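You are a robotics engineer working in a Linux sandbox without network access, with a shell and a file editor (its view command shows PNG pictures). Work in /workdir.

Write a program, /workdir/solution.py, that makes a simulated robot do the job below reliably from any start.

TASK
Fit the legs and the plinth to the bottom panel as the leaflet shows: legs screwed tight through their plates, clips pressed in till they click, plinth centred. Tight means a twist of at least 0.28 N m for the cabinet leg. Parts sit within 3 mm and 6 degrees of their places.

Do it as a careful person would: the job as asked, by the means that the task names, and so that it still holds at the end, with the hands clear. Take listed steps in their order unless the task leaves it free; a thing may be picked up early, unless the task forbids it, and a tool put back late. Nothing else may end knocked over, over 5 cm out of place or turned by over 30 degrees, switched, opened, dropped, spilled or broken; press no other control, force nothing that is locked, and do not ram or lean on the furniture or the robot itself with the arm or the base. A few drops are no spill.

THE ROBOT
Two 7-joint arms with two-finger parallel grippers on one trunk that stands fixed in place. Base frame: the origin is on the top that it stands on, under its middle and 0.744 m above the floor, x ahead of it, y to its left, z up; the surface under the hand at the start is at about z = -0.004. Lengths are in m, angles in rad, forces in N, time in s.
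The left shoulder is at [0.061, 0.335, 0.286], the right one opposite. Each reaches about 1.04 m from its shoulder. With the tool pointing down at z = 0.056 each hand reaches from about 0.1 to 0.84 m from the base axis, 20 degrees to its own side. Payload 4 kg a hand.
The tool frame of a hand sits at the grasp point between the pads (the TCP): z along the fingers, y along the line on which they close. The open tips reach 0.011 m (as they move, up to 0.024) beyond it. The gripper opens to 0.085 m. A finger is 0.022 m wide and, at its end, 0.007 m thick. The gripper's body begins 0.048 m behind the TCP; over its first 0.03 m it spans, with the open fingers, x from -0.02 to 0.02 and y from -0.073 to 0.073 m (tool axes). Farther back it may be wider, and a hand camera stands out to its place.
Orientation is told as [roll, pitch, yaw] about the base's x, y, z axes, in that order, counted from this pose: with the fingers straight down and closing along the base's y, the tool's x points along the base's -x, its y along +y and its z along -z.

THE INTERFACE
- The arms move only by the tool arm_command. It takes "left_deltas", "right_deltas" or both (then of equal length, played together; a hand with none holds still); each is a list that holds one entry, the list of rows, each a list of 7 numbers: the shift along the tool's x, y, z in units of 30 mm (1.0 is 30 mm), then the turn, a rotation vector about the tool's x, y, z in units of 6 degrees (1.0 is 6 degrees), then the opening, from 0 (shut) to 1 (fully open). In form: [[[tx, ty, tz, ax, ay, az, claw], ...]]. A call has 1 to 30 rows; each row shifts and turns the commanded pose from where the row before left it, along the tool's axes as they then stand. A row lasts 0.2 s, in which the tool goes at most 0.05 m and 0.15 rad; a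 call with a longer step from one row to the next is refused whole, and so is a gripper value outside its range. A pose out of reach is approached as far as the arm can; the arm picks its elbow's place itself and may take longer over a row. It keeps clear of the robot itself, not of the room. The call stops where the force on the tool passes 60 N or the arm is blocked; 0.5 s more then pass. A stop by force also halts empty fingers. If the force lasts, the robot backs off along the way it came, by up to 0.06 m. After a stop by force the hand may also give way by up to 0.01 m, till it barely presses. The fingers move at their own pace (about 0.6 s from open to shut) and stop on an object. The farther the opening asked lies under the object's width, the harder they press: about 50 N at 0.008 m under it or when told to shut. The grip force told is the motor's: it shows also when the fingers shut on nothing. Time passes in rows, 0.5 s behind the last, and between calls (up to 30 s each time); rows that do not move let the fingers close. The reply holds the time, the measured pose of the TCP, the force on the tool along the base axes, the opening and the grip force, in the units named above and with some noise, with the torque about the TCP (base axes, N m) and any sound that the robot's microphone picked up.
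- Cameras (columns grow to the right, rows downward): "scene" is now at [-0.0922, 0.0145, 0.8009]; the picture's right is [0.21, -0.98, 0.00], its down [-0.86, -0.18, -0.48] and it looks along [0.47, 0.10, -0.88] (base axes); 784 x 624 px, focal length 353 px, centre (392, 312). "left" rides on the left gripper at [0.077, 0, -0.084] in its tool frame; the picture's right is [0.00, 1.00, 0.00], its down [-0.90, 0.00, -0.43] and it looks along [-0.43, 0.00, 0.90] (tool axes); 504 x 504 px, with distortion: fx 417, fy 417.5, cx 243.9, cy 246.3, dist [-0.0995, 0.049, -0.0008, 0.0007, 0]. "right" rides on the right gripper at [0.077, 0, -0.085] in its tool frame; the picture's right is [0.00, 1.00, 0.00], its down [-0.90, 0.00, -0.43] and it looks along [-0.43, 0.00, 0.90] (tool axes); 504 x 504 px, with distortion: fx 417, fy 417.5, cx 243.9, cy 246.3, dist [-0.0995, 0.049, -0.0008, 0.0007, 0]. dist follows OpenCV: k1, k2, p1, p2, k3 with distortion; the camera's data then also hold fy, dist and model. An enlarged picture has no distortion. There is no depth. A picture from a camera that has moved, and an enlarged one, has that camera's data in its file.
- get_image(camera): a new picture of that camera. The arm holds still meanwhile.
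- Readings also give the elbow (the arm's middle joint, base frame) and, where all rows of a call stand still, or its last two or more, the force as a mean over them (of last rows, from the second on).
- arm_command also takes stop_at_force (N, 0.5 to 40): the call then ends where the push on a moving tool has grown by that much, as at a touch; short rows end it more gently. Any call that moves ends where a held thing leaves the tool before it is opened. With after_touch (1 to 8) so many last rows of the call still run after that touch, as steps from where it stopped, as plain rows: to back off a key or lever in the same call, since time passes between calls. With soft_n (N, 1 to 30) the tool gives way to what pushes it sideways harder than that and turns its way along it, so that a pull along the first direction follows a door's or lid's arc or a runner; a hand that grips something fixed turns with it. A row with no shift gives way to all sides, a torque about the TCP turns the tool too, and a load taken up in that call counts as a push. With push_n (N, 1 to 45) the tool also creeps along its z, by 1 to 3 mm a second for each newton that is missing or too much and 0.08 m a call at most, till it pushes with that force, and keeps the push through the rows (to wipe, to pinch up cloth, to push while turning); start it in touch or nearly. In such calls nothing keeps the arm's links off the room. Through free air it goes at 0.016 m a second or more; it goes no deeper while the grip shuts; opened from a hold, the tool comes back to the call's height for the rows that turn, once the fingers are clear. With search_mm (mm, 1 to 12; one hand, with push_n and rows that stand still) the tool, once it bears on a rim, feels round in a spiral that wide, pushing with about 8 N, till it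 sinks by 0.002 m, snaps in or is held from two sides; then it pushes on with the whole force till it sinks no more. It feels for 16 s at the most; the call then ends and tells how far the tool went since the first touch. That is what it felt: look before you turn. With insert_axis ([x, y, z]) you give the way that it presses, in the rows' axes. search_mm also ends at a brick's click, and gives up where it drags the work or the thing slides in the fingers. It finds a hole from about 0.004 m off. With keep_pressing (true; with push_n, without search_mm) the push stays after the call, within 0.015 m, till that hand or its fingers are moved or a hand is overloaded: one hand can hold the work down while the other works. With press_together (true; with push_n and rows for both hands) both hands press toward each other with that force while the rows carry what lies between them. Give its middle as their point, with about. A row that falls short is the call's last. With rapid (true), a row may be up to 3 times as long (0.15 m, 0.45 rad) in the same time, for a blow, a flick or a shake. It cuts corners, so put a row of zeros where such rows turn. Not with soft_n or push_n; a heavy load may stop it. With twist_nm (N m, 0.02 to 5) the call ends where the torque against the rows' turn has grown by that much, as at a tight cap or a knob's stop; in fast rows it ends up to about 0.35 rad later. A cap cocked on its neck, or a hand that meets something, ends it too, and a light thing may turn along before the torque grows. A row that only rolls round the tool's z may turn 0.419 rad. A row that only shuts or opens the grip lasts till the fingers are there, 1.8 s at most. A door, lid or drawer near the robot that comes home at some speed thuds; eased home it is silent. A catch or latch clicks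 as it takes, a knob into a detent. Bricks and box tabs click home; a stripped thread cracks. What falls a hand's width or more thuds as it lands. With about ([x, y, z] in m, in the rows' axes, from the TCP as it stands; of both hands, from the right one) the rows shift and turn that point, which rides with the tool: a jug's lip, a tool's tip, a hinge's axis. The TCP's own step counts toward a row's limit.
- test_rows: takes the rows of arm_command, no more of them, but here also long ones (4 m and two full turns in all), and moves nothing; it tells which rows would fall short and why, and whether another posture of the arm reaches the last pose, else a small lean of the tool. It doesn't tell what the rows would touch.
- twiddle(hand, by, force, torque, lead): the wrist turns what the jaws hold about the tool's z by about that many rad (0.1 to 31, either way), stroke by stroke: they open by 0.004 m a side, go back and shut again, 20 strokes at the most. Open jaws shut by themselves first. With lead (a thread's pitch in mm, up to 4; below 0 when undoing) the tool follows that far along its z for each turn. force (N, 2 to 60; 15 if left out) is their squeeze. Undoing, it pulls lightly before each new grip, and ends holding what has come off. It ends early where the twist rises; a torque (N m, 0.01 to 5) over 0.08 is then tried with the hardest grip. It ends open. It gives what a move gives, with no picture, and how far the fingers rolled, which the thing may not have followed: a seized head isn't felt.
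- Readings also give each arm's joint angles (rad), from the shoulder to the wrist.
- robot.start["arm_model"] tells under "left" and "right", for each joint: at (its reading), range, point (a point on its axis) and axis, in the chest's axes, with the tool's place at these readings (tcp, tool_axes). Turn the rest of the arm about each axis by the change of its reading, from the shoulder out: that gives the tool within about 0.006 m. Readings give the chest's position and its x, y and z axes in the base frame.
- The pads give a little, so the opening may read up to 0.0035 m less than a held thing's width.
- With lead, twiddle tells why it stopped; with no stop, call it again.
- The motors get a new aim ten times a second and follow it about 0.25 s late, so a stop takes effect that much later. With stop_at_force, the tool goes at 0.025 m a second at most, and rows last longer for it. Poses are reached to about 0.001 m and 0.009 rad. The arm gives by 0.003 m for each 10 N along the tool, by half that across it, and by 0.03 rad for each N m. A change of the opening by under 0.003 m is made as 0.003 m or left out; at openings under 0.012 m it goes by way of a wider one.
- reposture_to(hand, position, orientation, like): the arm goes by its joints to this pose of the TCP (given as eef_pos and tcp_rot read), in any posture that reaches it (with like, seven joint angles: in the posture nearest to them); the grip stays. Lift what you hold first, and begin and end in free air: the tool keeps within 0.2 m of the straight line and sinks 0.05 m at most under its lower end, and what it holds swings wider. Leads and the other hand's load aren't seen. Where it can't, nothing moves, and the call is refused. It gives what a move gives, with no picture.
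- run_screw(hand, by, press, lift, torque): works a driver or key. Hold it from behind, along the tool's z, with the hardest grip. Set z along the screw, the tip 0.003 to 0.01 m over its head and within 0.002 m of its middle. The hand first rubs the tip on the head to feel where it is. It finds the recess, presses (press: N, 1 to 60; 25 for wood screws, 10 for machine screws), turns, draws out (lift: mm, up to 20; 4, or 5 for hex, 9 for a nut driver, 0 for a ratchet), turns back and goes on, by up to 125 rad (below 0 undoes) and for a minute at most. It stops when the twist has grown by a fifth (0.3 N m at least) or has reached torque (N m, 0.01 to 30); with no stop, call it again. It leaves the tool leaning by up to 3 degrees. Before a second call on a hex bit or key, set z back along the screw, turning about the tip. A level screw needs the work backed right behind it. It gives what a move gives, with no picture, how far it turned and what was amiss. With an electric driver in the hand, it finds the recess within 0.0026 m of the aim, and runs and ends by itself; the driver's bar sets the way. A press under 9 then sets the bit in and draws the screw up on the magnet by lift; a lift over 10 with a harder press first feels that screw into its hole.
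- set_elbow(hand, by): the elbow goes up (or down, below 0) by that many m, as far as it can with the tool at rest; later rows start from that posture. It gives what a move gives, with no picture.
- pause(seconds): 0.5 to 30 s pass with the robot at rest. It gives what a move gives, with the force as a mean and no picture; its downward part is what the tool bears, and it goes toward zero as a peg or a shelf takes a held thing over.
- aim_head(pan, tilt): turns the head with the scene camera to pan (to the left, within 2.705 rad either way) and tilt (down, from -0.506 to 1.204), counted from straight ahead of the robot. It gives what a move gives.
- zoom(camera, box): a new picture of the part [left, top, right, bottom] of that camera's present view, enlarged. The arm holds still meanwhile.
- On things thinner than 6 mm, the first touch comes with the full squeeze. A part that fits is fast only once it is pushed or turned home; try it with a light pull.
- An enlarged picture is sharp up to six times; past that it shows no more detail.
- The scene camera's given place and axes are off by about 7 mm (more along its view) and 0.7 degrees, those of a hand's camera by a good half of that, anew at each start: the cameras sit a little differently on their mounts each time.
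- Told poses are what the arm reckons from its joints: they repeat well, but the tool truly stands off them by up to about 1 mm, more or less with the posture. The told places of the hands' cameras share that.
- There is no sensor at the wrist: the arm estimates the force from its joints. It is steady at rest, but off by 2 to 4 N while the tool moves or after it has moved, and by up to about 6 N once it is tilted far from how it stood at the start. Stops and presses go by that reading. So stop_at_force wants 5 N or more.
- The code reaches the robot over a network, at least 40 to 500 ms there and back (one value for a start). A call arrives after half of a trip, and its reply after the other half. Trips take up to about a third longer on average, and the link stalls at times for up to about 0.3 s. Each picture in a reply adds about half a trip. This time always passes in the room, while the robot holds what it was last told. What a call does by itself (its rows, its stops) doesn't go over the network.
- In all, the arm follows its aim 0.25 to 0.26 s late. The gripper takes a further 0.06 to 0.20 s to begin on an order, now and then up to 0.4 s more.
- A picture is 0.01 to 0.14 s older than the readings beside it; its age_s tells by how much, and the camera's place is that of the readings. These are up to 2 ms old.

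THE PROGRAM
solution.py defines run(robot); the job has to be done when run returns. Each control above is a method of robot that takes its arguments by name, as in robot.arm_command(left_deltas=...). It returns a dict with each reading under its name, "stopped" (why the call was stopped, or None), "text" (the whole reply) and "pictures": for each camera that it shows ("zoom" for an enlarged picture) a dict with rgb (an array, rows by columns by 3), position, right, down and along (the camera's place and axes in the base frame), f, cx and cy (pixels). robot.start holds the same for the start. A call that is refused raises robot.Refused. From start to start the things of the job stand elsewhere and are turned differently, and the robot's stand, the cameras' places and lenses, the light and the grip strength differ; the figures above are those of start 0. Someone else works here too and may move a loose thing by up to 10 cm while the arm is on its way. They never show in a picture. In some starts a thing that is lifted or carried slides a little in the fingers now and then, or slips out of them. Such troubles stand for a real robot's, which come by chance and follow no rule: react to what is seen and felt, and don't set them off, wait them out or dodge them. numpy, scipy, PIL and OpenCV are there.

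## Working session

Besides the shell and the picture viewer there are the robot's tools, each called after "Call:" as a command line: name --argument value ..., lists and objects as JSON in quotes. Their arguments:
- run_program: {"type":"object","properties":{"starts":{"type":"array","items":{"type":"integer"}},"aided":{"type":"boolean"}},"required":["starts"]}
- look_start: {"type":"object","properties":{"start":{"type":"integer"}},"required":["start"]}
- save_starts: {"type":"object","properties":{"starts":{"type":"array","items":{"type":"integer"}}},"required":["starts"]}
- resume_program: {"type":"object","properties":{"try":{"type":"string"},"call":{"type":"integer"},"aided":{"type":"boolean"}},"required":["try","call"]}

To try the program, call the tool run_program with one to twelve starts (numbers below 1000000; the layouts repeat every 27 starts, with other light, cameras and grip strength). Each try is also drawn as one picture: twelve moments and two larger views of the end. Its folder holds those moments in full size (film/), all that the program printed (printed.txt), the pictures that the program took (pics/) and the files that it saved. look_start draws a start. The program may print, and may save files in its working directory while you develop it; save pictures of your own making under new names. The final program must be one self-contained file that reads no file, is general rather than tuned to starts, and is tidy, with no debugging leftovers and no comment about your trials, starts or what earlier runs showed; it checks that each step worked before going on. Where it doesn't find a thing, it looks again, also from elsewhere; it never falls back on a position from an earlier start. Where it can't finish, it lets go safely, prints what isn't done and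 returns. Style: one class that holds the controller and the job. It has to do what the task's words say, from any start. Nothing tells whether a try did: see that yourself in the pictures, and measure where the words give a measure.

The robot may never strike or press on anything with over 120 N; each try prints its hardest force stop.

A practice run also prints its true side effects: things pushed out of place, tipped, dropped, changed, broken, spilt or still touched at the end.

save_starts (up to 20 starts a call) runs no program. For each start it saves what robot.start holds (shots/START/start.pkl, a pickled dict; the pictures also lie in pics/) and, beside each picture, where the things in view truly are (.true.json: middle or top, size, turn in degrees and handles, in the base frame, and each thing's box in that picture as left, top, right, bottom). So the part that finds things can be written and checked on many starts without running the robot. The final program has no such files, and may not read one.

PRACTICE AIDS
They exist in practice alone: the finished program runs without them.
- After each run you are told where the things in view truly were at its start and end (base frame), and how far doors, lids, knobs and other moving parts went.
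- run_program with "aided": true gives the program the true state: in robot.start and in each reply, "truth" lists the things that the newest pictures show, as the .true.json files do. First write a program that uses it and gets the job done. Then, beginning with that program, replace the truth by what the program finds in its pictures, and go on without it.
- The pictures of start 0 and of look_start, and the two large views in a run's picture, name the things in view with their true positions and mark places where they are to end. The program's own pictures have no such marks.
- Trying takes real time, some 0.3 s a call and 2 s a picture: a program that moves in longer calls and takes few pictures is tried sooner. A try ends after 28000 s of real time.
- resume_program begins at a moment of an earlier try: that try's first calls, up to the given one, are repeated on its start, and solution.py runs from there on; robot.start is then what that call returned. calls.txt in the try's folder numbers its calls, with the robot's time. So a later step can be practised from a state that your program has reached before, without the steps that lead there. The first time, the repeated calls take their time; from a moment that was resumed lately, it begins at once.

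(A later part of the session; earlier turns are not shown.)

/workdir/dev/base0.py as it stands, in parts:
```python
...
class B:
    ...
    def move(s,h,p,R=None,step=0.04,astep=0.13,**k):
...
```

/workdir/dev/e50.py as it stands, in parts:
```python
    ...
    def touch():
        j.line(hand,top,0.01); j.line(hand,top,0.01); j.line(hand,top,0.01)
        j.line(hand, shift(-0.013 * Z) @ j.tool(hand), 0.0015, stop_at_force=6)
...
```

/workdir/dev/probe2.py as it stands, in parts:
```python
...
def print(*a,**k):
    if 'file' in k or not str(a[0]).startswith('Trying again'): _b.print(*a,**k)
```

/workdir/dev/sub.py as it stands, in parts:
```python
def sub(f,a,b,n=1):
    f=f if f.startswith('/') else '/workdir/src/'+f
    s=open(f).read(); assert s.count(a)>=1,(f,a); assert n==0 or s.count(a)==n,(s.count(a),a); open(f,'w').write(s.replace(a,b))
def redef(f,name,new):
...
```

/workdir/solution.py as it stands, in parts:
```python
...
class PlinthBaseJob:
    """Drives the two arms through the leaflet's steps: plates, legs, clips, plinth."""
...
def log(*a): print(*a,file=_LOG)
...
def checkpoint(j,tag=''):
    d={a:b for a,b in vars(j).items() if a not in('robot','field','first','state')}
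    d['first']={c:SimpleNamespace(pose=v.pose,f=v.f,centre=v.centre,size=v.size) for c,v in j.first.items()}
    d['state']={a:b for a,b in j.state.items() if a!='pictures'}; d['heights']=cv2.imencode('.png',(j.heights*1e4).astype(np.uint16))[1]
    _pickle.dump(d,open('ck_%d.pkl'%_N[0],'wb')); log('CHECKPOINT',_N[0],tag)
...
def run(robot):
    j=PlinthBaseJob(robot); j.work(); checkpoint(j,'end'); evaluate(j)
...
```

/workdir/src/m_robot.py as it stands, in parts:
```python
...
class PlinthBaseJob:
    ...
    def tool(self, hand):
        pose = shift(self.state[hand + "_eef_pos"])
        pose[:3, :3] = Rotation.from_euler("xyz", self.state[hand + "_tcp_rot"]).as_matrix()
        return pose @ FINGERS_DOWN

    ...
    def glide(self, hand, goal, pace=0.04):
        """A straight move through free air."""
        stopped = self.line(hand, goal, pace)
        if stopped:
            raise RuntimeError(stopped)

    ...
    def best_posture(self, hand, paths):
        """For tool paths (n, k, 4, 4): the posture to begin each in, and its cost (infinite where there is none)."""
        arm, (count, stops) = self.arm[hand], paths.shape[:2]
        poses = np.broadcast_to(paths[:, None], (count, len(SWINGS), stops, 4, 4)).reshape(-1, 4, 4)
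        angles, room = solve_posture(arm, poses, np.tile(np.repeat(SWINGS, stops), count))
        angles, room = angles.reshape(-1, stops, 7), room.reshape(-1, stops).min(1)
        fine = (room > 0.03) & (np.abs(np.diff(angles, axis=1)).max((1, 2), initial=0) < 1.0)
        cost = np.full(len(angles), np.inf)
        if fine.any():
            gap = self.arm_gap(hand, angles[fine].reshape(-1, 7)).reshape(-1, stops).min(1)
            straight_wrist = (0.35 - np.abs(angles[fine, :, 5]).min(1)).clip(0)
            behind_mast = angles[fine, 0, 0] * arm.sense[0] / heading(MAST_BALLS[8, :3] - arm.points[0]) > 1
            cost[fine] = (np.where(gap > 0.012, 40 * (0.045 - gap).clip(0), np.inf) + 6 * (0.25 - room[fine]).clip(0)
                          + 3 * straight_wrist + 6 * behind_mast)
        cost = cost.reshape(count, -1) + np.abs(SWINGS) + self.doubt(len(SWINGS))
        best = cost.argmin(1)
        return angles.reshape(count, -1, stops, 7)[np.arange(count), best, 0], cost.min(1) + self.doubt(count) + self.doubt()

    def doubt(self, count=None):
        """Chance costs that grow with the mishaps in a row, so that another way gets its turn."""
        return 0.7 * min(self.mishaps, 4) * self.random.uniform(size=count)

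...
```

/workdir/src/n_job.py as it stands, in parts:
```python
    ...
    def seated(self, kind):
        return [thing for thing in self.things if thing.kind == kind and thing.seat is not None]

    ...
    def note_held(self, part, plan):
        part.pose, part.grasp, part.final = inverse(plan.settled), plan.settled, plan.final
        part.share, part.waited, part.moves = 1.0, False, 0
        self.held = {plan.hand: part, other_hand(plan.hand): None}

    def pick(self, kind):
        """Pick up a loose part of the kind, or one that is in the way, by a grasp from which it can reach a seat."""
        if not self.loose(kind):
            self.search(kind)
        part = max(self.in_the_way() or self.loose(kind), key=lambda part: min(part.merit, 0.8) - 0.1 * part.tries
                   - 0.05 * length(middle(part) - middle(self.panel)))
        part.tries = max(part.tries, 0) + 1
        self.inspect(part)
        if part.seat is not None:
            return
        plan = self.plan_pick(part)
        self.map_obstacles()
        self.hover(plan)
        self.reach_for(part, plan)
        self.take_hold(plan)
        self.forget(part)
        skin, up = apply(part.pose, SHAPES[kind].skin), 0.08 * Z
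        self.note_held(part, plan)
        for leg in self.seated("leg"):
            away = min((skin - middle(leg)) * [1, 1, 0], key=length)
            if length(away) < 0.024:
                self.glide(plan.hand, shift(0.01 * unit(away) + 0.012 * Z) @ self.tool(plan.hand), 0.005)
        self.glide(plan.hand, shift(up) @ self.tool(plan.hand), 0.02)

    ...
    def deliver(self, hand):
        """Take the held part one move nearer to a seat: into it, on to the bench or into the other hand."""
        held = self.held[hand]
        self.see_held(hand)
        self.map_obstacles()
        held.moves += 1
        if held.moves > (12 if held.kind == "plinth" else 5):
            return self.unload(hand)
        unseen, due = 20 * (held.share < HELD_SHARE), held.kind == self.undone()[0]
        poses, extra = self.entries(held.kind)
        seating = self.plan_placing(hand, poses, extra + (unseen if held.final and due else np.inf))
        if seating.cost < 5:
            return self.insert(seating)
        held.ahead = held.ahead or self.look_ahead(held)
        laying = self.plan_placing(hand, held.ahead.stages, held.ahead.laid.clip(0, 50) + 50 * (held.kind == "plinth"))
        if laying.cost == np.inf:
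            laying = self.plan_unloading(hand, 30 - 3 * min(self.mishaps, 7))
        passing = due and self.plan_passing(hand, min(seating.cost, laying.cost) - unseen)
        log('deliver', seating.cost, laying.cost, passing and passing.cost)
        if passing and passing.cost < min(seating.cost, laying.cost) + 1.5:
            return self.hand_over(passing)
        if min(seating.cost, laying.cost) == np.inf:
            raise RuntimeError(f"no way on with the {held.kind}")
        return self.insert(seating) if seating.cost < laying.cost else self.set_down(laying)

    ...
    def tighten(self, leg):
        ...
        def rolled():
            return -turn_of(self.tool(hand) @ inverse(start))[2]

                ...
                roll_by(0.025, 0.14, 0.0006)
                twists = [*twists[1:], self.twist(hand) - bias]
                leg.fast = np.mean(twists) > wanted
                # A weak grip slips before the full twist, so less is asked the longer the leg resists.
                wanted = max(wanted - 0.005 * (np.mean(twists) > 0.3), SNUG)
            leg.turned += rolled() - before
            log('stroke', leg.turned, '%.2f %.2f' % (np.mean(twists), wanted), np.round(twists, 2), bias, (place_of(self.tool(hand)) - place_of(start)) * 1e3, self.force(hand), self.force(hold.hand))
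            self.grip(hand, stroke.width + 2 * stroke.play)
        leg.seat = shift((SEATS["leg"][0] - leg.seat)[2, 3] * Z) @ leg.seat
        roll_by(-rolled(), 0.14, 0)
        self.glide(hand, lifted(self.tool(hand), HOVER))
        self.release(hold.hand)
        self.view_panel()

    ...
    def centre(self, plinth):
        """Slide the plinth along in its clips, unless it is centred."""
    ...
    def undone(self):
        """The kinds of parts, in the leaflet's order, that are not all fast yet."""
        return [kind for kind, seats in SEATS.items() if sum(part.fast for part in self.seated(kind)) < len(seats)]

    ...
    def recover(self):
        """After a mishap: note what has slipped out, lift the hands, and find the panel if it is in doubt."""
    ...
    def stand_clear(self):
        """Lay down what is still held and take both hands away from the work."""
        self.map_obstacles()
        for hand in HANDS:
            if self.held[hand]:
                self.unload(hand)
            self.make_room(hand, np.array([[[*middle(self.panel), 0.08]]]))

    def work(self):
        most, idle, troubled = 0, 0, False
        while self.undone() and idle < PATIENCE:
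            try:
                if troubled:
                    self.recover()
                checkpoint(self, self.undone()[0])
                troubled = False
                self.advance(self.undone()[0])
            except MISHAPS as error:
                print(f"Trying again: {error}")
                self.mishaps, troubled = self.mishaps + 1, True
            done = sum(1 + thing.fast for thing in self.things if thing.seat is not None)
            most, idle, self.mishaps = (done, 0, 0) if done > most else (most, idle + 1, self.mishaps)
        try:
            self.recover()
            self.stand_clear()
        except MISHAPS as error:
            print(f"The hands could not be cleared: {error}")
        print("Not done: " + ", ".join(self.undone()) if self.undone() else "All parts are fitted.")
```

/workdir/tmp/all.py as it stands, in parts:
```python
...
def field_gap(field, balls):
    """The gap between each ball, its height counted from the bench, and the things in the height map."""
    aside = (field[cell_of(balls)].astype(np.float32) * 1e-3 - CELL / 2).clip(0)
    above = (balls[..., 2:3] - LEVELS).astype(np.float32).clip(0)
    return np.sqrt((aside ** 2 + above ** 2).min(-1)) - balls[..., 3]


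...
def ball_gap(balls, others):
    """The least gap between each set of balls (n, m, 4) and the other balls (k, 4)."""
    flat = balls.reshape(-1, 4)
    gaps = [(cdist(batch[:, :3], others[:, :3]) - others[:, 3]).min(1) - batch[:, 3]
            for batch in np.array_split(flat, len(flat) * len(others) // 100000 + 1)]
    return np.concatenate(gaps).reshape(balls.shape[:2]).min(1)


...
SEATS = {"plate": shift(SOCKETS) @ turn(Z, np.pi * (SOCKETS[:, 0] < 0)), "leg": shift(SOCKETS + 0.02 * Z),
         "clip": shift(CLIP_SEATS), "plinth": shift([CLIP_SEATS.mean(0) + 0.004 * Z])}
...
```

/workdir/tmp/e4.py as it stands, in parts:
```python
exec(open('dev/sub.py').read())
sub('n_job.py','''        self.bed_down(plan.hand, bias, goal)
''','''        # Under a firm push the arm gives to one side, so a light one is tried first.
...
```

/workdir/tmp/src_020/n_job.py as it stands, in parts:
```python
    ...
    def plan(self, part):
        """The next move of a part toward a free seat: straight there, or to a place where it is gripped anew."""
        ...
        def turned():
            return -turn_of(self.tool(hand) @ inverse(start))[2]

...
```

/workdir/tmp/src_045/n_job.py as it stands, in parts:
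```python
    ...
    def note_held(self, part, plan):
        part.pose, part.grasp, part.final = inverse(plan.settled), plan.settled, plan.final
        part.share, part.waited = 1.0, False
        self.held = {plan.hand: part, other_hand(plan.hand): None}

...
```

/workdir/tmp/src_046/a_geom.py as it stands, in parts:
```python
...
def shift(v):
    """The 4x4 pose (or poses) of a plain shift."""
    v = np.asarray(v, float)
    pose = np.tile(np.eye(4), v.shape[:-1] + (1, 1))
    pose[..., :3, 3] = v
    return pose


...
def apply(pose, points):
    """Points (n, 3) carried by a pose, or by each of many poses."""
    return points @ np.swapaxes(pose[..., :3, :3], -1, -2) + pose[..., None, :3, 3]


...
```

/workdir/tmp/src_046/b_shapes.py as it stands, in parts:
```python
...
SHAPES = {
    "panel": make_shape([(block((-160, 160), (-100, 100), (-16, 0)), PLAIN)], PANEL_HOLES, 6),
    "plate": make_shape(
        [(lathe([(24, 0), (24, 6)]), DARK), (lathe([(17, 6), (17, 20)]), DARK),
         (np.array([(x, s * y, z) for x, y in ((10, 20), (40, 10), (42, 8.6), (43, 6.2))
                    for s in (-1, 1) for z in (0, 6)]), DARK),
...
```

```bash
cd /workdir && cat > tmp/e5.py <<'E'
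exec(open('dev/sub.py').read())
sub('n_job.py','''        part.share, part.waited, part.moves = 1.0, False, 0
''','''        part.share, part.waited = 1.0, False
''')
sub('n_job.py','''        part.tries = max(part.tries, 0) + 1
''','''        part.tries, part.moves = max(part.tries, 0) + 1, 0
''')
sub('n_job.py','''        if held.moves > (12 if held.kind == "plinth" else 5):
''','''        if held.moves > (12 if held.kind == "plinth" else 6):
''')
sub('n_job.py','''        skin, up = apply(part.pose, SHAPES[kind].skin), 0.08 * Z
''','''        skin = apply(part.pose, SHAPES[part.kind].skin)
''')
sub('n_job.py','self.glide(plan.hand, shift(up) @ self.tool(plan.hand), 0.02)','self.glide(plan.hand, shift(0.08 * Z) @ self.tool(plan.hand), 0.02)')
sub('n_job.py','''        leg.seat = shift((SEATS["leg"][0] - leg.seat)[2, 3] * Z) @ leg.seat
''','''        print(f"A leg is tight, with {np.mean(twists):.2f} N m after {leg.turned / (2 * np.pi):.1f} turns.")
        leg.seat = shift((SEATS["leg"][0] - leg.seat)[2, 3] * Z) @ leg.seat
''')
E
python3 tmp/e5.py; cat src/a_geom.py src/b_shapes.py
```

```text
import functools
import itertools
from types import SimpleNamespace

import cv2
import numpy as np
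from scipy.ndimage import distance_transform_edt
from scipy.sparse.csgraph import dijkstra
from scipy.spatial import ConvexHull
from scipy.spatial.distance import cdist
from scipy.spatial.transform import Rotation

HANDS = ("left", "right")
X, Y, Z = np.eye(3)
FINGERS_DOWN = np.diag([-1.0, 1.0, -1.0, 1.0])


# ---------------------------------------------------------------- poses

def unit(v):
    return v / np.maximum(np.linalg.norm(v, axis=-1, keepdims=True), 1e-12)


def shift(v):
    """The 4x4 pose (or poses) of a plain shift."""
    v = np.asarray(v, float)
    pose = np.tile(np.eye(4), v.shape[:-1] + (1, 1))
    pose[..., :3, 3] = v
    return pose


def turn(axis, angle=1.0):
    """The 4x4 pose (or poses) of a turn by the rotation vector axis * angle."""
    vectors = np.asarray(angle, float)[..., None] * axis
    pose = np.tile(np.eye(4), vectors.shape[:-1] + (1, 1))
    matrices = Rotation.from_rotvec(vectors.reshape(-1, 3)).as_matrix()
    pose[..., :3, :3] = matrices.reshape(vectors.shape[:-1] + (3, 3))
    return pose


def inverse(pose):
    return np.linalg.inv(pose)


def apply(pose, points):
    """Points (n, 3) carried by a pose, or by each of many poses."""
    return points @ np.swapaxes(pose[..., :3, :3], -1, -2) + pose[..., None, :3, 3]


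def place_of(pose, point=(0.0, 0.0, 0.0)):
    return pose[..., :3, :3] @ np.asarray(point, float) + pose[..., :3, 3]


def turn_of(pose):
    return Rotation.from_matrix(pose[..., :3, :3]).as_rotvec()


def partway(start, goal, count):
    """So many poses, evenly spread along the straight way from the start; the last is the goal."""
    change, share = inverse(start) @ goal, np.arange(1, count + 1) / count
    return start @ shift(share[:, None] * place_of(change)) @ turn(turn_of(change), share)


def heading(v):
    return np.arctan2(v[..., 1], v[..., 0])


def wrap(angle):
    return (angle + np.pi) % (2 * np.pi) - np.pi


def length(v):
    return np.linalg.norm(v, axis=-1)


# ---------------------------------------------------------------- shapes (drawn in mm)

def lathe(profile, at=(0, 0), sides=40):
    """The corners of a round body with the given (radius, z) profile."""
    a = np.arange(sides) * 2 * np.pi / sides
    return np.vstack([np.c_[at[0] + r * np.cos(a), at[1] + r * np.sin(a), np.full(sides, z)] for r, z in profile])


def block(xs, ys, zs):
    return np.array(list(itertools.product(xs, ys, zs)), float)


def inside(solids, points):
    found = np.zeros(len(points), bool)
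    for planes in solids:
        found |= (points @ planes[:, :3].T + planes[:, 3]).max(1) < 0
    return found


def crossed(solids, points, target):
    """Which of the lines from the points to the target pass through one of the convex solids."""
    found = np.zeros(len(points), bool)
    for planes in solids:
        start = points @ planes[:, :3].T + planes[:, 3] + 5e-5
        rate = (target - points) @ planes[:, :3].T
        at = -start / np.where(np.abs(rate) < 1e-12, 1e-12, rate)
        found |= np.where(rate < -1e-12, at, 0).max(1).clip(0) < np.where(rate < -1e-12, 1, at).min(1).clip(None, 1)
    return found


def make_shape(pieces, holes=(), spacing=2.0):
    """A model of convex pieces [(corners, colour)] and holes [(x, y, z, radius, +-1)], with points on its edges."""
    hulls = [ConvexHull(corners * 1e-3) for corners, _ in pieces]
    solids = [np.unique(hull.equations.round(7), axis=0) for hull in hulls]
    rows = []
    for hull in hulls:
        for i, neighbours in enumerate(hull.neighbors):
            for j in neighbours[neighbours > i]:
                n1, n2 = hull.equations[i, :3], hull.equations[j, :3]
                if n1 @ n2 < 0.9999:
                    a, b = hull.points[np.intersect1d(hull.simplices[i], hull.simplices[j])]
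                    count = max(1, round(length(b - a) * 1e3 / spacing))
                    rows += [(a + (b - a) * (k + 0.5) / count, (b - a) / count, n1, n2) for k in range(count)]
    rows = np.array(rows)
    point, n1, n2 = rows[:, 0], rows[:, 2], rows[:, 3]
    filled = sum(inside(solids, point + 2e-4 * way).astype(int) for way in (n1 + n2, n1 - 0.9 * n2, n2 - 0.9 * n1))
    rows = list(rows[filled % 2 == 0])
    for x, y, z, radius, side in holes:
        for a in np.arange(16) * np.pi / 8:
            out = np.array([np.cos(a), np.sin(a), 0.0]) * radius * 1e-3
            rows.append(np.array([np.array([x, y, z]) * 1e-3 + out, np.cross(Z, out) * np.pi / 8, side * Z, side * Z]))
    rows = np.array(rows)
    random = np.random.default_rng(0)
    faces = np.concatenate([hull.points[hull.simplices] for hull in hulls])
    area = length(np.cross(faces[:, 1] - faces[:, 0], faces[:, 2] - faces[:, 0]))
    pick = random.choice(len(faces), 300, p=area / area.sum())
    skin = np.einsum("nk,nkj->nj", random.dirichlet([1, 1, 1], len(pick)), faces[pick])
    outward = np.concatenate([hull.equations[:, :3] for hull in hulls])[pick]
    colour = np.concatenate([np.full(len(hull.simplices), c) for hull, (_, c) in zip(hulls, pieces)])[pick]
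    return SimpleNamespace(
        solids=solids, pieces=[hull.points[hull.vertices] for hull in hulls],
        corners=np.vstack([hull.points[hull.vertices] for hull in hulls]),
        edge=rows[:, 0], along=rows[:, 1], n1=rows[:, 2], n2=rows[:, 3],
        sharp=~((0.8 < (rows[:, 2] * rows[:, 3]).sum(1)) & ((rows[:, 2] * rows[:, 3]).sum(1) < 0.9999)),
        skin=skin, outward=outward, colour=colour)


DARK, RED, PLAIN, WOOD = range(4)
SOCKETS = np.array([(x, y, 0) for x in (-112, 112) for y in (-50, 50)]) * 1e-3
CLIP_SEATS = np.array([(x, -88, 0) for x in (-50, 50)]) * 1e-3
PANEL_HOLES = ([(x * 1e3, y * 1e3, 0, 8, 1) for x, y, _ in SOCKETS]
               + [(x * 1e3 + np.sign(x) * 34, y * 1e3, 0, 3.5, 1) for x, y, _ in SOCKETS]
               + [(x * 1e3 + side, y * 1e3, 0, 3.5, 1) for x, y, _ in CLIP_SEATS for side in (-11, 11)])

# Each part's origin lies on the face that bears when it is fitted; its z then points up.
SHAPES = {
    "panel": make_shape([(block((-160, 160), (-100, 100), (-16, 0)), PLAIN)], PANEL_HOLES, 6),
    "plate": make_shape(
        [(lathe([(24, 0), (24, 6)]), DARK), (lathe([(17, 6), (17, 20)]), DARK),
         (np.array([(x, s * y, z) for x, y in ((10, 20), (40, 10), (42, 8.6), (43, 6.2))
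                    for s in (-1, 1) for z in (0, 6)]), DARK),
         (lathe([(6, -8), (7.5, -6.5), (7.5, 0)], sides=20), DARK),
         (lathe([(2, -8), (3, -6.5), (3, 0)], (34, 0), 12), DARK)],
        [(0, 0, 20, 4.6, 1), (0, 0, -8, 4.6, -1)]),
    "leg": make_shape(
        [(lathe([(3, -32), (3.9, -31), (3.9, 0)], sides=16), PLAIN), (lathe([(15, 0), (15, 48)]), PLAIN),
         (lathe([(20.7, 48), (20.7, 64)]), DARK)]),
    "clip": make_shape(
        [(block((-16.9, 16.9), ys, zs), RED)
         for ys, zs in (((-9.35, 9.35), (0.15, 4)), ((5.65, 9.35), (4, 23.85)), ((-9.35, -5.65), (4, 23.85)))]
        + [(lathe([(1.8, -7), (3, -5), (3, 0)], (x, 0), 12), RED) for x in (-11, 11)]),
    "plinth": make_shape([(block((-150, 150), (-5, 5), (0, 76)), PLAIN)], spacing=5),
    "rest": make_shape([(block((-100, 100), (-18, 18), (-6, 20)), WOOD)], spacing=5),
    "plate holder": make_shape([(block((-100, 100), (-110, 110), (-14, 0)), WOOD)], spacing=6),
    "leg holder": make_shape([(block((-75, 75), (-75, 75), (-40, 0)), WOOD)], spacing=6),
    "column foot": make_shape([(block((-52, 52), (-52, 52), (0, 12)), DARK)], spacing=6),
}


def ends_of(shape):
    """The shape with only those edges that tell where it is along its x."""
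    across = np.abs(shape.along[:, 0]) < 1e-6
    edges = {name: getattr(shape, name)[across] for name in ("edge", "along", "n1", "n2", "sharp")}
    return SimpleNamespace(**{**vars(shape), **edges})


def make_pads(opening):
    """The two finger pads in the tool's frame."""
    tip = finger_reach(opening) * 1e3
    arc = [(6 + 5 * np.cos(a), tip - 5 + 5 * np.sin(a)) for a in np.linspace(0, np.pi / 2, 6)] + [(11, tip - 37.5)]
    return make_shape([(np.array([(s * x, side * (opening * 500 + y), z) for x, z in arc for s in (-1, 1)
                                  for y in (0, 6.5)]), DARK) for side in (-1, 1)])


def finger_reach(opening):
    """How far the finger tips stand beyond the TCP: the pads swing on links of 57 mm."""
    return np.sqrt(0.0572 ** 2 - (opening / 2 - 0.0053) ** 2) - 0.0326


def finger_blocks(opening):
    """Corners of blocks in the tool's frame that hold the fingers, as far as the hand's camera sees them."""
    y, z = opening * 500, finger_reach(opening) * 1e3
    blocks = [block((-11.3, 11.3), (y - 0.4, y + 7), (z - 38, z)), block((-8, 8), (y + 5, y + 15), (z - 45, z - 9)),
              np.vstack([block((-20, 20), (y - 0.5, y + 22), (z - 50, z - 37)), block((-20, 20), (5, 70), (-75,))])]
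    return [corners * [1, side, 1] * 1e-3 for corners in blocks for side in (-1, 1)]
```

```bash
cd /workdir && cat > tmp/e6.py <<'E'
exec(open('dev/sub.py').read())
sub('a_geom.py','import functools\n','''"""Fit four plates, four legs, two clips and the plinth to a cabinet's bottom panel.

The hand cameras map the bench and find each part by fitting a model of its edges. A part is picked up, turned over by
way of the bench or the other hand where need be, measured in the fingers and lowered into its seat by touch. The legs
are screwed tight while the other hand holds the panel, the clips are pressed till they click, and the plinth is slid
along till it is seen to be centred. Lengths are in m and angles in rad; a pose is a 4x4 matrix in the base frame.
"""
import functools
''')
sub('n_job.py','''            self.recover()
            self.stand_clear()
''','''            self.recover()
            if self.panel:
                self.stand_clear()
''')
sub('n_job.py','''        print("Not done: " + ", ".join(self.undone()) if self.undone() else "All parts are fitted.")''','''        if self.undone():
            print("Not done: " + ", ".join(self.undone()))
        else:
            off = abs(self.seated("plinth")[0].seat[0, 3]) * 1e3
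            print(f"All parts are fitted: {self.clicks} clicks were heard, and the plinth is {off:.1f} mm off centre.")''')
E
python3 tmp/e6.py; cat > final.sh <<'E'
#!/bin/bash
# builds the tidy solution (to $1, default solution.py)
cd /workdir; out=${1:-solution.py}
cat src/*.py | grep -v '^ *log(\|^ *checkpoint(\|# DEV$' > $out
printf '\n\ndef run(robot):\n    PlinthBaseJob(robot).work()\n' >> $out
python3 -m py_compile $out && python3 dev/lint.py $out
E
chmod +x final.sh; cat > dev/lint.py <<'E'
import ast,sys,re,builtins,symtable
src=open(sys.argv[1]).read(); tree=ast.parse(src)
words=re.findall(r'\w+',re.sub(r'""".*?"""|#[^\n]*','',src,flags=re.S))
names=[n.name for n in ast.walk(tree) if isinstance(n,(ast.FunctionDef,ast.ClassDef))]
for n in tree.body:
    if isinstance(n,ast.Assign): names+=[x.id for t in n.targets for x in ast.walk(t) if isinstance(x,ast.Name)]
    if isinstance(n,(ast.Import,ast.ImportFrom)): names+=[a.asname or a.name for a in n.names]
print('unused:',[n for n in names if words.count(n)<2])
def walk(t):
    for s in t.get_symbols():
        if s.is_global() and s.is_referenced() and s.get_name() not in names and not hasattr(builtins,s.get_name()): print('undefined',t.get_name(),s.get_name())
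    for c in t.get_children(): walk(c)
walk(symtable.symtable(src,'s','exec'))
for f in ast.walk(tree):
    if isinstance(f,ast.FunctionDef):
        st={x.id for x in ast.walk(f) if isinstance(x,ast.Name) and isinstance(x.ctx,ast.Store)}|{a.arg for a in f.args.args}
        ld={x.id for x in ast.walk(f) if isinstance(x,ast.Name) and isinstance(x.ctx,ast.Load)}
        if st-ld-{'_'}: print('unused local',f.name,st-ld-{'_'})
L=src.split('\n'); print(len(L),'lines; longer than 120:',sum(len(l)>120 for l in L),'max',max(map(len,L)))
E
./final.sh tmp/final.py; grep -n "#" tmp/final.py | grep -v "# ---" | cut -c1-170
```

```text
unused: ['wrap', 'run', '__init__']
undefined top x
undefined top y
undefined top side
undefined top s
undefined top z
undefined top ys
undefined top zs
undefined top lift
undefined top roll
undefined top bearing
undefined top tilt
undefined top width
undefined top out
undefined top vector
unused local smooth_costs {'result'}
2397 lines; longer than 120: 40 max 131
157:# Each part's origin lies on the face that bears when it is fitted; its z then points up.
536:        # A leaflet leans on toward the wall, also where its top was out of sight.
654:# The room round the fingers that the robot itself keeps free of its columns.
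875:        # Its long edges do not tell where it is along its length.
979:# A positive tilt leans the hand so that its camera is on top.
1010:# How a part may be approached: the play beside each finger, the hand's turn out of line, and the added cost.
1017:# How far a part goes into its seat, and how far it still stands out before it is made fast.
1020:# The offsets from its seat at which a part is tried, one after the other.
1059:    # Fingers that are shut on a leg's stud hide it from their camera, so it cannot be offered like that.
1094:# A step that goes wrong raises RuntimeError; the others come from pictures that leave nothing to measure.
1241:            # What is carried stays over the bench, unless that has left the arm no way.
2210:            # Single readings of the twist scatter widely, so the last of the turn goes in small steps, by their mean.
2215:                # A weak grip slips before the full twist, so less is asked the longer the leg resists.
2240:                # A stretched arm gives so far that it would count as blocked in a pause: it does the rest in one go.
2260:        # A clip that is down on the panel and yields to none of three full pushes was home already.
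2289:        # Under a firm push the arm gives to one side, so a light one is tried first.
```

```bash
cd /workdir && python3 - <<'E'
exec(open('dev/sub.py').read())
redef('a_geom.py','wrap','')
s=open('dev/lint.py').read().replace("if s.is_global() and s.is_referenced()","if t.get_name()!='top' and s.is_global() and s.is_referenced()"); open('dev/lint.py','w').write(s)
E
sed -n '/^def smooth_costs/,/^$/p' src/d_room.py; awk 'length>120 && !/^ *log\(/ && !/DEV$/ {print FILENAME":"FNR": "$0}' src/*.py | sed 's/src\///' | cut -c1-160
```

```text
def smooth_costs(costs, image):
    """Semi-global matching: each pixel's costs, plus those of the cheapest ways to it along its row and column."""
    total = np.zeros_like(costs)
    for order, step in itertools.product(((0, 1, 2), (1, 0, 2)), (1, -1)):
        lines, sums, shades = (array.transpose(order)[::step] for array in (costs, total, image))
        jumps = (30 + 330 * np.exp(-length(np.diff(shades, axis=0)) / 0.05)).astype(np.int16)[..., None]
        way = lines[0].copy()
        for line, result, jump in zip(lines[1:], sums[1:], jumps):
            way -= way.min(1, keepdims=True)
            near = cv2.erode(way, np.ones((1, 3), np.uint8))
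            way = line + np.minimum(np.minimum(way, near + 14), jump)
            result += way
    return total

c_vision.py:125:             moves = [np.broadcast_to(axis, points.shape) for axis in np.eye(3)] + [np.cross(axis, points) for axis in np.eye(3)]
d_room.py:39:     slices = [cv2.convertScaleAbs(cv2.distanceTransform((heights < limit).astype(np.uint8), cv2.DIST_L2, 5).clip(0, 100),
d_room.py:108:         layers = [12 * slope / (np.abs(slope) + 0.025) + 40 * slope for slope in slopes] + [90 * small[..., 1], 50 * small[..., 2]]
e_arm.py:92:             balls.append(np.c_[places[:, a] + share * (places[:, b] - places[:, a]), np.full(len(places), radius * 1e-3)])
f_find.py:21:           + [(side * roll, lift) for roll, lift in ((0.1, 0.018), (0.4, 0.016), (0.7, 0.016), (0.5, 0), (0.9, 0), (0.1, 0.038))
f_find.py:76:                     for first in (0, 1) for s in (-1, 1) for t in np.linspace(-0.95, 0.95, int(half[first] / 0.01) + 3)])
f_find.py:129:             rates.append(view.suits[shape.colour[index], pixels[:, 1], pixels[:, 0]].mean() - beyond.sum() / (len(beyond) + 1))
f_find.py:173:         peaks = [found[k] for k in range(len(found)) if found[k][0] >= max(found[k - 1][0], found[(k + 1) % len(found)][0])]
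f_find.py:187:             scores += score_shifts(view.edges, view.zoom, view, apply(pose, shape.edge[index]), direction_layers(normals), shifts)
f_find.py:206:         best = max(map(fit, nudges @ part.pose), key=lambda other: other.merit - 3 * length(place_of(other.pose - part.pose)))
f_find.py:233:         best = max((fit_part(part.kind, shift(pivot) @ nudge @ shift(-pivot) @ part.pose, views, 3) for nudge in nudges),
g_grasps.py:6:     """Grasps from rows of: the point gripped (mm), the jaws' turn, the tilt about them, width, cost, fit for fitting."""
g_grasps.py:27:         [(place_of(turn(Z, np.radians(bearing)) @ turn(Y, np.radians(tilt)), out * Z) + 12 * Z, bearing * Z, tilt, width,
g_grasps.py:30:         + [(place_of(turn(X, np.radians(roll)) @ turn(Y, np.radians(tilt)), 3 * Z) + 8.5 * Z, roll * X, tilt, 31, 2, False)
g_grasps.py:42: PRESSES = make_grasps([((0, 0, 40.5 + abs(tilt) / 6), bearing * Z, tilt, 0, abs(bearing - 90) / 60 + abs(tilt) / 8, True)
m_robot.py:191:         return angles.reshape(count, -1, stops, 7)[np.arange(count), best, 0], cost.min(1) + self.doubt(count) + self.doubt()
m_robot.py:228:         """Grow a tree of clear moves from each end towards the samples till the two meet; the postures that join them."""
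m_robot.py:307:         cost = np.abs(options - now).max(1) + 12 * (0.2 - apart).clip(0) + 4 * (apart < 0.05) + 60 * (0.14 - at_last).clip(0)
m_robot.py:395:         hidden = (np.minimum(field_gap(self.field, sight[:, 2:] - [0, 0, self.top, 0]).min(1), ball_gap(sight, fixed)) < 0)
n_job.py:17:                 and (np.abs(apply(inverse(self.panel.pose) @ part.pose, SHAPES[kind].skin)) < (0.155, 0.095, 1)).all(1).any()]
n_job.py:57:         return part.share > 0.35 and part.merit > (max(0.85 - 0.04 * self.mishaps, 0.6) if part.kind == "plinth" else 0.5)
n_job.py:71:             rivals = [thing for thing in self.things if thing.kind in RESTING and length(middle(thing) - middle(part)) < 0.028]
n_job.py:106:             seen = polish(max(part_near((part.kind,), middle(part), maps, self.top, 6), fit_part(part.kind, part.pose, maps),
n_job.py:159:             self.move_panel(max(found.pose @ turn(Z, [0, np.pi]), key=lambda pose: pose[:3, 0] @ self.panel.pose[:3, 0]))
n_job.py:200:             postures[fine], costs[fine] = self.best_posture(hand, np.stack([lifted(tools[fine], HOVER), tools[fine]], 1))
n_job.py:219:         reach = np.array([(np.abs(length(spots - arm.points[0] * [1, 1, 0]) - 0.48) - 0.1).clip(0) for arm in self.arm.values()])
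n_job.py:232:         """The poses in which a part can be put in, and their added costs: a clip also goes in when it leans a little."""
n_job.py:243:         """What it costs to seat the part, with new grips on the way: from each hand's grasps, and from where it may be laid."""
n_job.py:269:                     best = SimpleNamespace(hand=hand, grasp=turned.pose[g], settled=grasps.pose[g], width=grasps.width[g],
n_job.py:290:         return SimpleNamespace(cost=costs[k, i], hand=hand, goal=poses[k] @ ways[i], over=over[k, i, 0], grasp=grasp.pose[0])
n_job.py:313:         for hand, path, balls in ((giver, given @ stops, self.load_balls(giver)), (taker, grasp @ stops[::-1], hand_balls(0.085))):
n_job.py:341:         """The ways, easiest first, to put a hand to a seated part, which is then to stay or to be pushed along that move.
n_job.py:351:             costs, over = self.grasp_costs(hand, np.array([part.pose, move @ part.pose])[:, None] @ ways, grasps, True, play)
n_job.py:353:             holds += [SimpleNamespace(cost=costs[i, g], hand=hand, part=part, grasp=grasps.pose[g], width=grasps.width[g],
n_job.py:388:         ways = np.array([now @ shift(share * steps * [1, 1, 0]) @ turn(Z, 5 * share * steps[:, 2]) for share in (0, 0.5, 1)])
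n_job.py:392:         free = (gaps >= gaps[0].clip(0, 12)).all((0, 2)) & (length(place_of(strayed)) < 0.0451) & (strayed[:, 0, 0] > 0.95)
n_job.py:437:             costs += np.where(gaps > 0.008, 0, np.inf) + np.tile(TWISTS.cost, len(ways)) + 1.5 / arc + self.effort(hand, over)
n_job.py:441:                 postures = solve_posture(self.arm[hand], np.repeat(paths[k], 3, 0), np.tile([-0.3, 0, 0.3], len(paths[k])))[0]
n_job.py:520:         """Measure how the part lies in the fingers. Any may have slid; a round one may also have swivelled or rolled."""
n_job.py:715:             roll_by(2 * stroke.arc, 0.05 if leg.turned + 2 * stroke.arc > THREAD_TURN - 1.5 else 0.14, 0.0006, twist_nm=SNUG)
```

```bash
cd /workdir && cat > dev/wrap.py <<'E'
import ast,glob,io,tokenize,re
LIM=120
for f in sorted(glob.glob('/workdir/src/*.py')):
    src=open(f).read(); pre='class A:\n' if f.endswith('n_job.py') else ''
    ref=ast.dump(ast.parse(pre+src)); skip=set()
    while True:
        L=(pre+src).split('\n')
        todo=[i for i,l in enumerate(L) if len(l)>LIM and not re.match(r' *log\(',l) and not l.endswith('DEV') and l not in skip]
        if not todo: break
        i=todo[0]; l=L[i]; stack=[]; c=[]; prev=None; eq=None
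        for t in tokenize.generate_tokens(io.StringIO(pre+src).readline):
            if t.start[0]>i+1: break
            here=t.start[0]==i+1
            if here and not stack and t.string in('=','+=','return') and eq is None: eq=t.end[1]+1
            if here and prev and prev.start[0]==i+1 and l[t.start[1]-1]==' ':
                rank={'for':0,'if':1,'and':1,'or':1,'else':1,'&':2,'+':2,'-':2,'@':4,'*':5}.get(t.string) if prev.string!=',' else 0.5
                if rank is not None and (stack or eq):
                    col=stack[-1] if stack else eq+1
                    if t.start[1]<=LIM and col+len(l)-t.start[1]+1<=LIM and len(l)-t.start[1]>8: c.append((len(stack),rank,-t.start[1],col))
            if t.type==tokenize.OP and t.string in '([{': stack.append(t.end[1])
            if t.type==tokenize.OP and t.string in ')]}': stack.pop()
            prev=t
        if not c: print('by hand',f,l.strip()); skip.add(l); continue
        d,_,at,col=min(c); at=-at
        L[i:i+1]=[l[:at].rstrip(),' '*col+l[at:]] if d else [l[:eq]+'('+l[eq:at].rstrip(),' '*col+l[at:]+')']
        new='\n'.join(L)
        try: ok=ast.dump(ast.parse(new))==ref
        except SyntaxError: ok=False
        if ok: src=new[len(pre):]
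        else: print('failed',f,l.strip()); skip.add(l)
    open(f,'w').write(src)
E
cp -r src tmp/src_prewrap; python3 - <<'E'
exec(open('dev/sub.py').read())
sub('g_grasps.py','''"""Grasps from rows of: the point gripped (mm), the jaws' turn, the tilt about them, width, cost, fit for fitting."""''','''"""Grasps from rows of: point gripped (mm), the jaws' turn, the tilt about them, width, cost, good for seating."""''')
sub('m_robot.py','''"""Grow a tree of clear moves from each end towards the samples till the two meet; the postures that join them."""''','''"""Grow a tree of clear moves from each end towards the samples; the postures by which the two join."""''')
sub('n_job.py','''"""The poses in which a part can be put in, and their added costs: a clip also goes in when it leans a little."""''','''"""The poses in which a part can be put in, and their added costs: a clip may also lean a little."""''')
sub('n_job.py','''"""What it costs to seat the part, with new grips on the way: from each hand's grasps, and from where it may be laid."""''','''"""What it costs to seat the part, new grips included: from each grasp, and from where it may be laid."""''')
sub('n_job.py','''"""The ways, easiest first, to put a hand to a seated part, which is then to stay or to be pushed along that move.''','''"""The ways, easiest first, to put a hand to a seated part that is to stay or be pushed along the move.''')
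sub('n_job.py','''"""Measure how the part lies in the fingers. Any may have slid; a round one may also have swivelled or rolled."""''','''"""Measure how the part lies in the fingers. Any may have slid; a round one may also have turned."""''')
sub('m_robot.py','''        return angles.reshape(count, -1, stops, 7)[np.arange(count), best, 0], cost.min(1) + self.doubt(count) + self.doubt()''','''        return best, cost.min(1) + self.doubt(count) + self.doubt()''')
sub('m_robot.py','''        best = cost.argmin(1)
''','''        best = angles.reshape(count, -1, stops, 7)[np.arange(count), cost.argmin(1), 0]
''')
sub('m_robot.py','''        hidden = (np.minimum(field_gap(self.field, sight[:, 2:] - [0, 0, self.top, 0]).min(1), ball_gap(sight, fixed)) < 0)''','''        hidden = field_gap(self.field, sight[:, 2:] - [0, 0, self.top, 0]).min(1) < 0
        hidden |= ball_gap(sight, fixed) < 0''')
E
python3 dev/wrap.py; diff -r tmp/src_prewrap src | grep "^>" | cut -c3-125 | head -90; ./final.sh tmp/final.py
```

```text
            moves = ([np.broadcast_to(axis, points.shape) for axis in np.eye(3)]
                     + [np.cross(axis, points) for axis in np.eye(3)])
    slices = [cv2.convertScaleAbs(cv2.distanceTransform((heights < limit).astype(np.uint8), cv2.DIST_L2,
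                                                        5).clip(0, 100),
        layers = ([12 * slope / (np.abs(slope) + 0.025) + 40 * slope for slope in slopes]
                  + [90 * small[..., 1], 50 * small[..., 2]])
            balls.append(np.c_[places[:, a] + share * (places[:, b] - places[:, a]),
                               np.full(len(places), radius * 1e-3)])
          + [(side * roll, lift)
             for roll, lift in ((0.1, 0.018), (0.4, 0.016), (0.7, 0.016), (0.5, 0), (0.9, 0), (0.1, 0.038))
                    for first in (0, 1) for s in (-1, 1)
                    for t in np.linspace(-0.95, 0.95, int(half[first] / 0.01) + 3)])
            rates.append(view.suits[shape.colour[index], pixels[:, 1], pixels[:, 0]].mean()
                         - beyond.sum() / (len(beyond) + 1))
        peaks = [found[k]
                 for k in range(len(found)) if found[k][0] >= max(found[k - 1][0], found[(k + 1) % len(found)][0])]
            scores += score_shifts(view.edges, view.zoom, view, apply(pose, shape.edge[index]),
                                   direction_layers(normals), shifts)
        best = max(map(fit, nudges @ part.pose),
                   key=lambda other: other.merit - 3 * length(place_of(other.pose - part.pose)))
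        best = max((fit_part(part.kind, shift(pivot) @ nudge @ shift(-pivot) @ part.pose, views, 3)
                    for nudge in nudges),
    """Grasps from rows of: point gripped (mm), the jaws' turn, the tilt about them, width, cost, good for seating."""
        [(place_of(turn(Z, np.radians(bearing)) @ turn(Y, np.radians(tilt)), out * Z) + 12 * Z, bearing * Z,
          tilt, width,
        + [(place_of(turn(X, np.radians(roll)) @ turn(Y, np.radians(tilt)), 3 * Z) + 8.5 * Z, roll * X, tilt, 31,
            2, False)
PRESSES = make_grasps([((0, 0, 40.5 + abs(tilt) / 6), bearing * Z, tilt, 0,
                        abs(bearing - 90) / 60 + abs(tilt) / 8, True)
        best = angles.reshape(count, -1, stops, 7)[np.arange(count), cost.argmin(1), 0]
        return best, cost.min(1) + self.doubt(count) + self.doubt()
        """Grow a tree of clear moves from each end towards the samples; the postures by which the two join."""
        cost = (np.abs(options - now).max(1) + 12 * (0.2 - apart).clip(0) + 4 * (apart < 0.05)
                + 60 * (0.14 - at_last).clip(0))
        hidden = field_gap(self.field, sight[:, 2:] - [0, 0, self.top, 0]).min(1) < 0
        hidden |= ball_gap(sight, fixed) < 0
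                and (np.abs(apply(inverse(self.panel.pose) @ part.pose, SHAPES[kind].skin)) < (0.155, 0.095,
                                                                                               1)).all(1).any()]
        return (part.share > 0.35
                and part.merit > (max(0.85 - 0.04 * self.mishaps, 0.6) if part.kind == "plinth" else 0.5))
            rivals = [thing for thing in self.things if thing.kind in RESTING
                      and length(middle(thing) - middle(part)) < 0.028]
            seen = polish(max(part_near((part.kind,), middle(part), maps, self.top, 6),
                              fit_part(part.kind, part.pose, maps),
            self.move_panel(max(found.pose @ turn(Z, [0, np.pi]),
                                key=lambda pose: pose[:3, 0] @ self.panel.pose[:3, 0]))
            postures[fine], costs[fine] = self.best_posture(hand,
                                                            np.stack([lifted(tools[fine], HOVER), tools[fine]], 1))
        reach = np.array([(np.abs(length(spots - arm.points[0] * [1, 1, 0]) - 0.48) - 0.1).clip(0)
                          for arm in self.arm.values()])
        """The poses in which a part can be put in, and their added costs: a clip may also lean a little."""
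        """What it costs to seat the part, new grips included: from each grasp, and from where it may be laid."""
                    best = SimpleNamespace(hand=hand, grasp=turned.pose[g], settled=grasps.pose[g],
                                           width=grasps.width[g],
        return SimpleNamespace(cost=costs[k, i], hand=hand, goal=poses[k] @ ways[i], over=over[k, i, 0],
                               grasp=grasp.pose[0])
        for hand, path, balls in ((giver, given @ stops, self.load_balls(giver)),
                                  (taker, grasp @ stops[::-1], hand_balls(0.085))):
        """The ways, easiest first, to put a hand to a seated part that is to stay or be pushed along the move.
            costs, over = self.grasp_costs(hand, np.array([part.pose, move @ part.pose])[:, None] @ ways, grasps,
                                           True, play)
            holds += [SimpleNamespace(cost=costs[i, g], hand=hand, part=part, grasp=grasps.pose[g],
                                      width=grasps.width[g],
        ways = np.array([now @ shift(share * steps * [1, 1, 0]) @ turn(Z, 5 * share * steps[:, 2])
                         for share in (0, 0.5, 1)])
        free = ((gaps >= gaps[0].clip(0, 12)).all((0, 2)) & (length(place_of(strayed)) < 0.0451)
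                & (strayed[:, 0, 0] > 0.95))
            costs += (np.where(gaps > 0.008, 0, np.inf) + np.tile(TWISTS.cost, len(ways)) + 1.5 / arc
                      + self.effort(hand, over))
                postures = solve_posture(self.arm[hand], np.repeat(paths[k], 3, 0),
                                         np.tile([-0.3, 0, 0.3], len(paths[k])))[0]
        """Measure how the part lies in the fingers. Any may have slid; a round one may also have turned."""
            roll_by(2 * stroke.arc, 0.05 if leg.turned + 2 * stroke.arc > THREAD_TURN - 1.5 else 0.14, 0.0006,
                    twist_nm=SNUG)
unused: ['run', '__init__']
unused local smooth_costs {'result'}
2426 lines; longer than 120: 0 max 120
```

```bash
cd /workdir && sed -n '/^def distance_field/,/^$/p' src/d_room.py; sed -n 15,25p src/f_find.py
```

```text
def distance_field(heights):
    """For each cell and level, how far (mm) it is to the nearest thing that stands so high."""
    limits = (LEVELS + np.r_[0.003, LEVELS[:-1]]) / 2
    slices = [cv2.convertScaleAbs(cv2.distanceTransform((heights < limit).astype(np.uint8), cv2.DIST_L2,
                                                        5).clip(0, 100),
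                                  alpha=CELL * 1e3) for limit in limits]
    return cv2.merge(slices)

RESTING = {
    "plate": [turn(X, 0), turn(X, 0.44), turn(X, -0.44), turn(Y, -0.44), turn(X, np.pi), turn(X, 2.03), turn(X, -2.03)],
    "leg": [turn(Y, 1.45), turn(Y, 1.75), turn(Y, 0), turn(Y, np.pi)],
    "clip": [turn(X, np.pi / 2), turn(Y, np.pi / 2), turn(X, np.pi), turn(X, 0), turn(X, 1.9), turn(X, 0.8)],
}
FALLEN = ([(np.pi / 2, lift) for lift in (0, 0.02, 0.045, 0.07, 0.1)]
          + [(side * roll, lift)
             for roll, lift in ((0.1, 0.018), (0.4, 0.016), (0.7, 0.016), (0.5, 0), (0.9, 0), (0.1, 0.038))
             for side in (-1, 1)])
```

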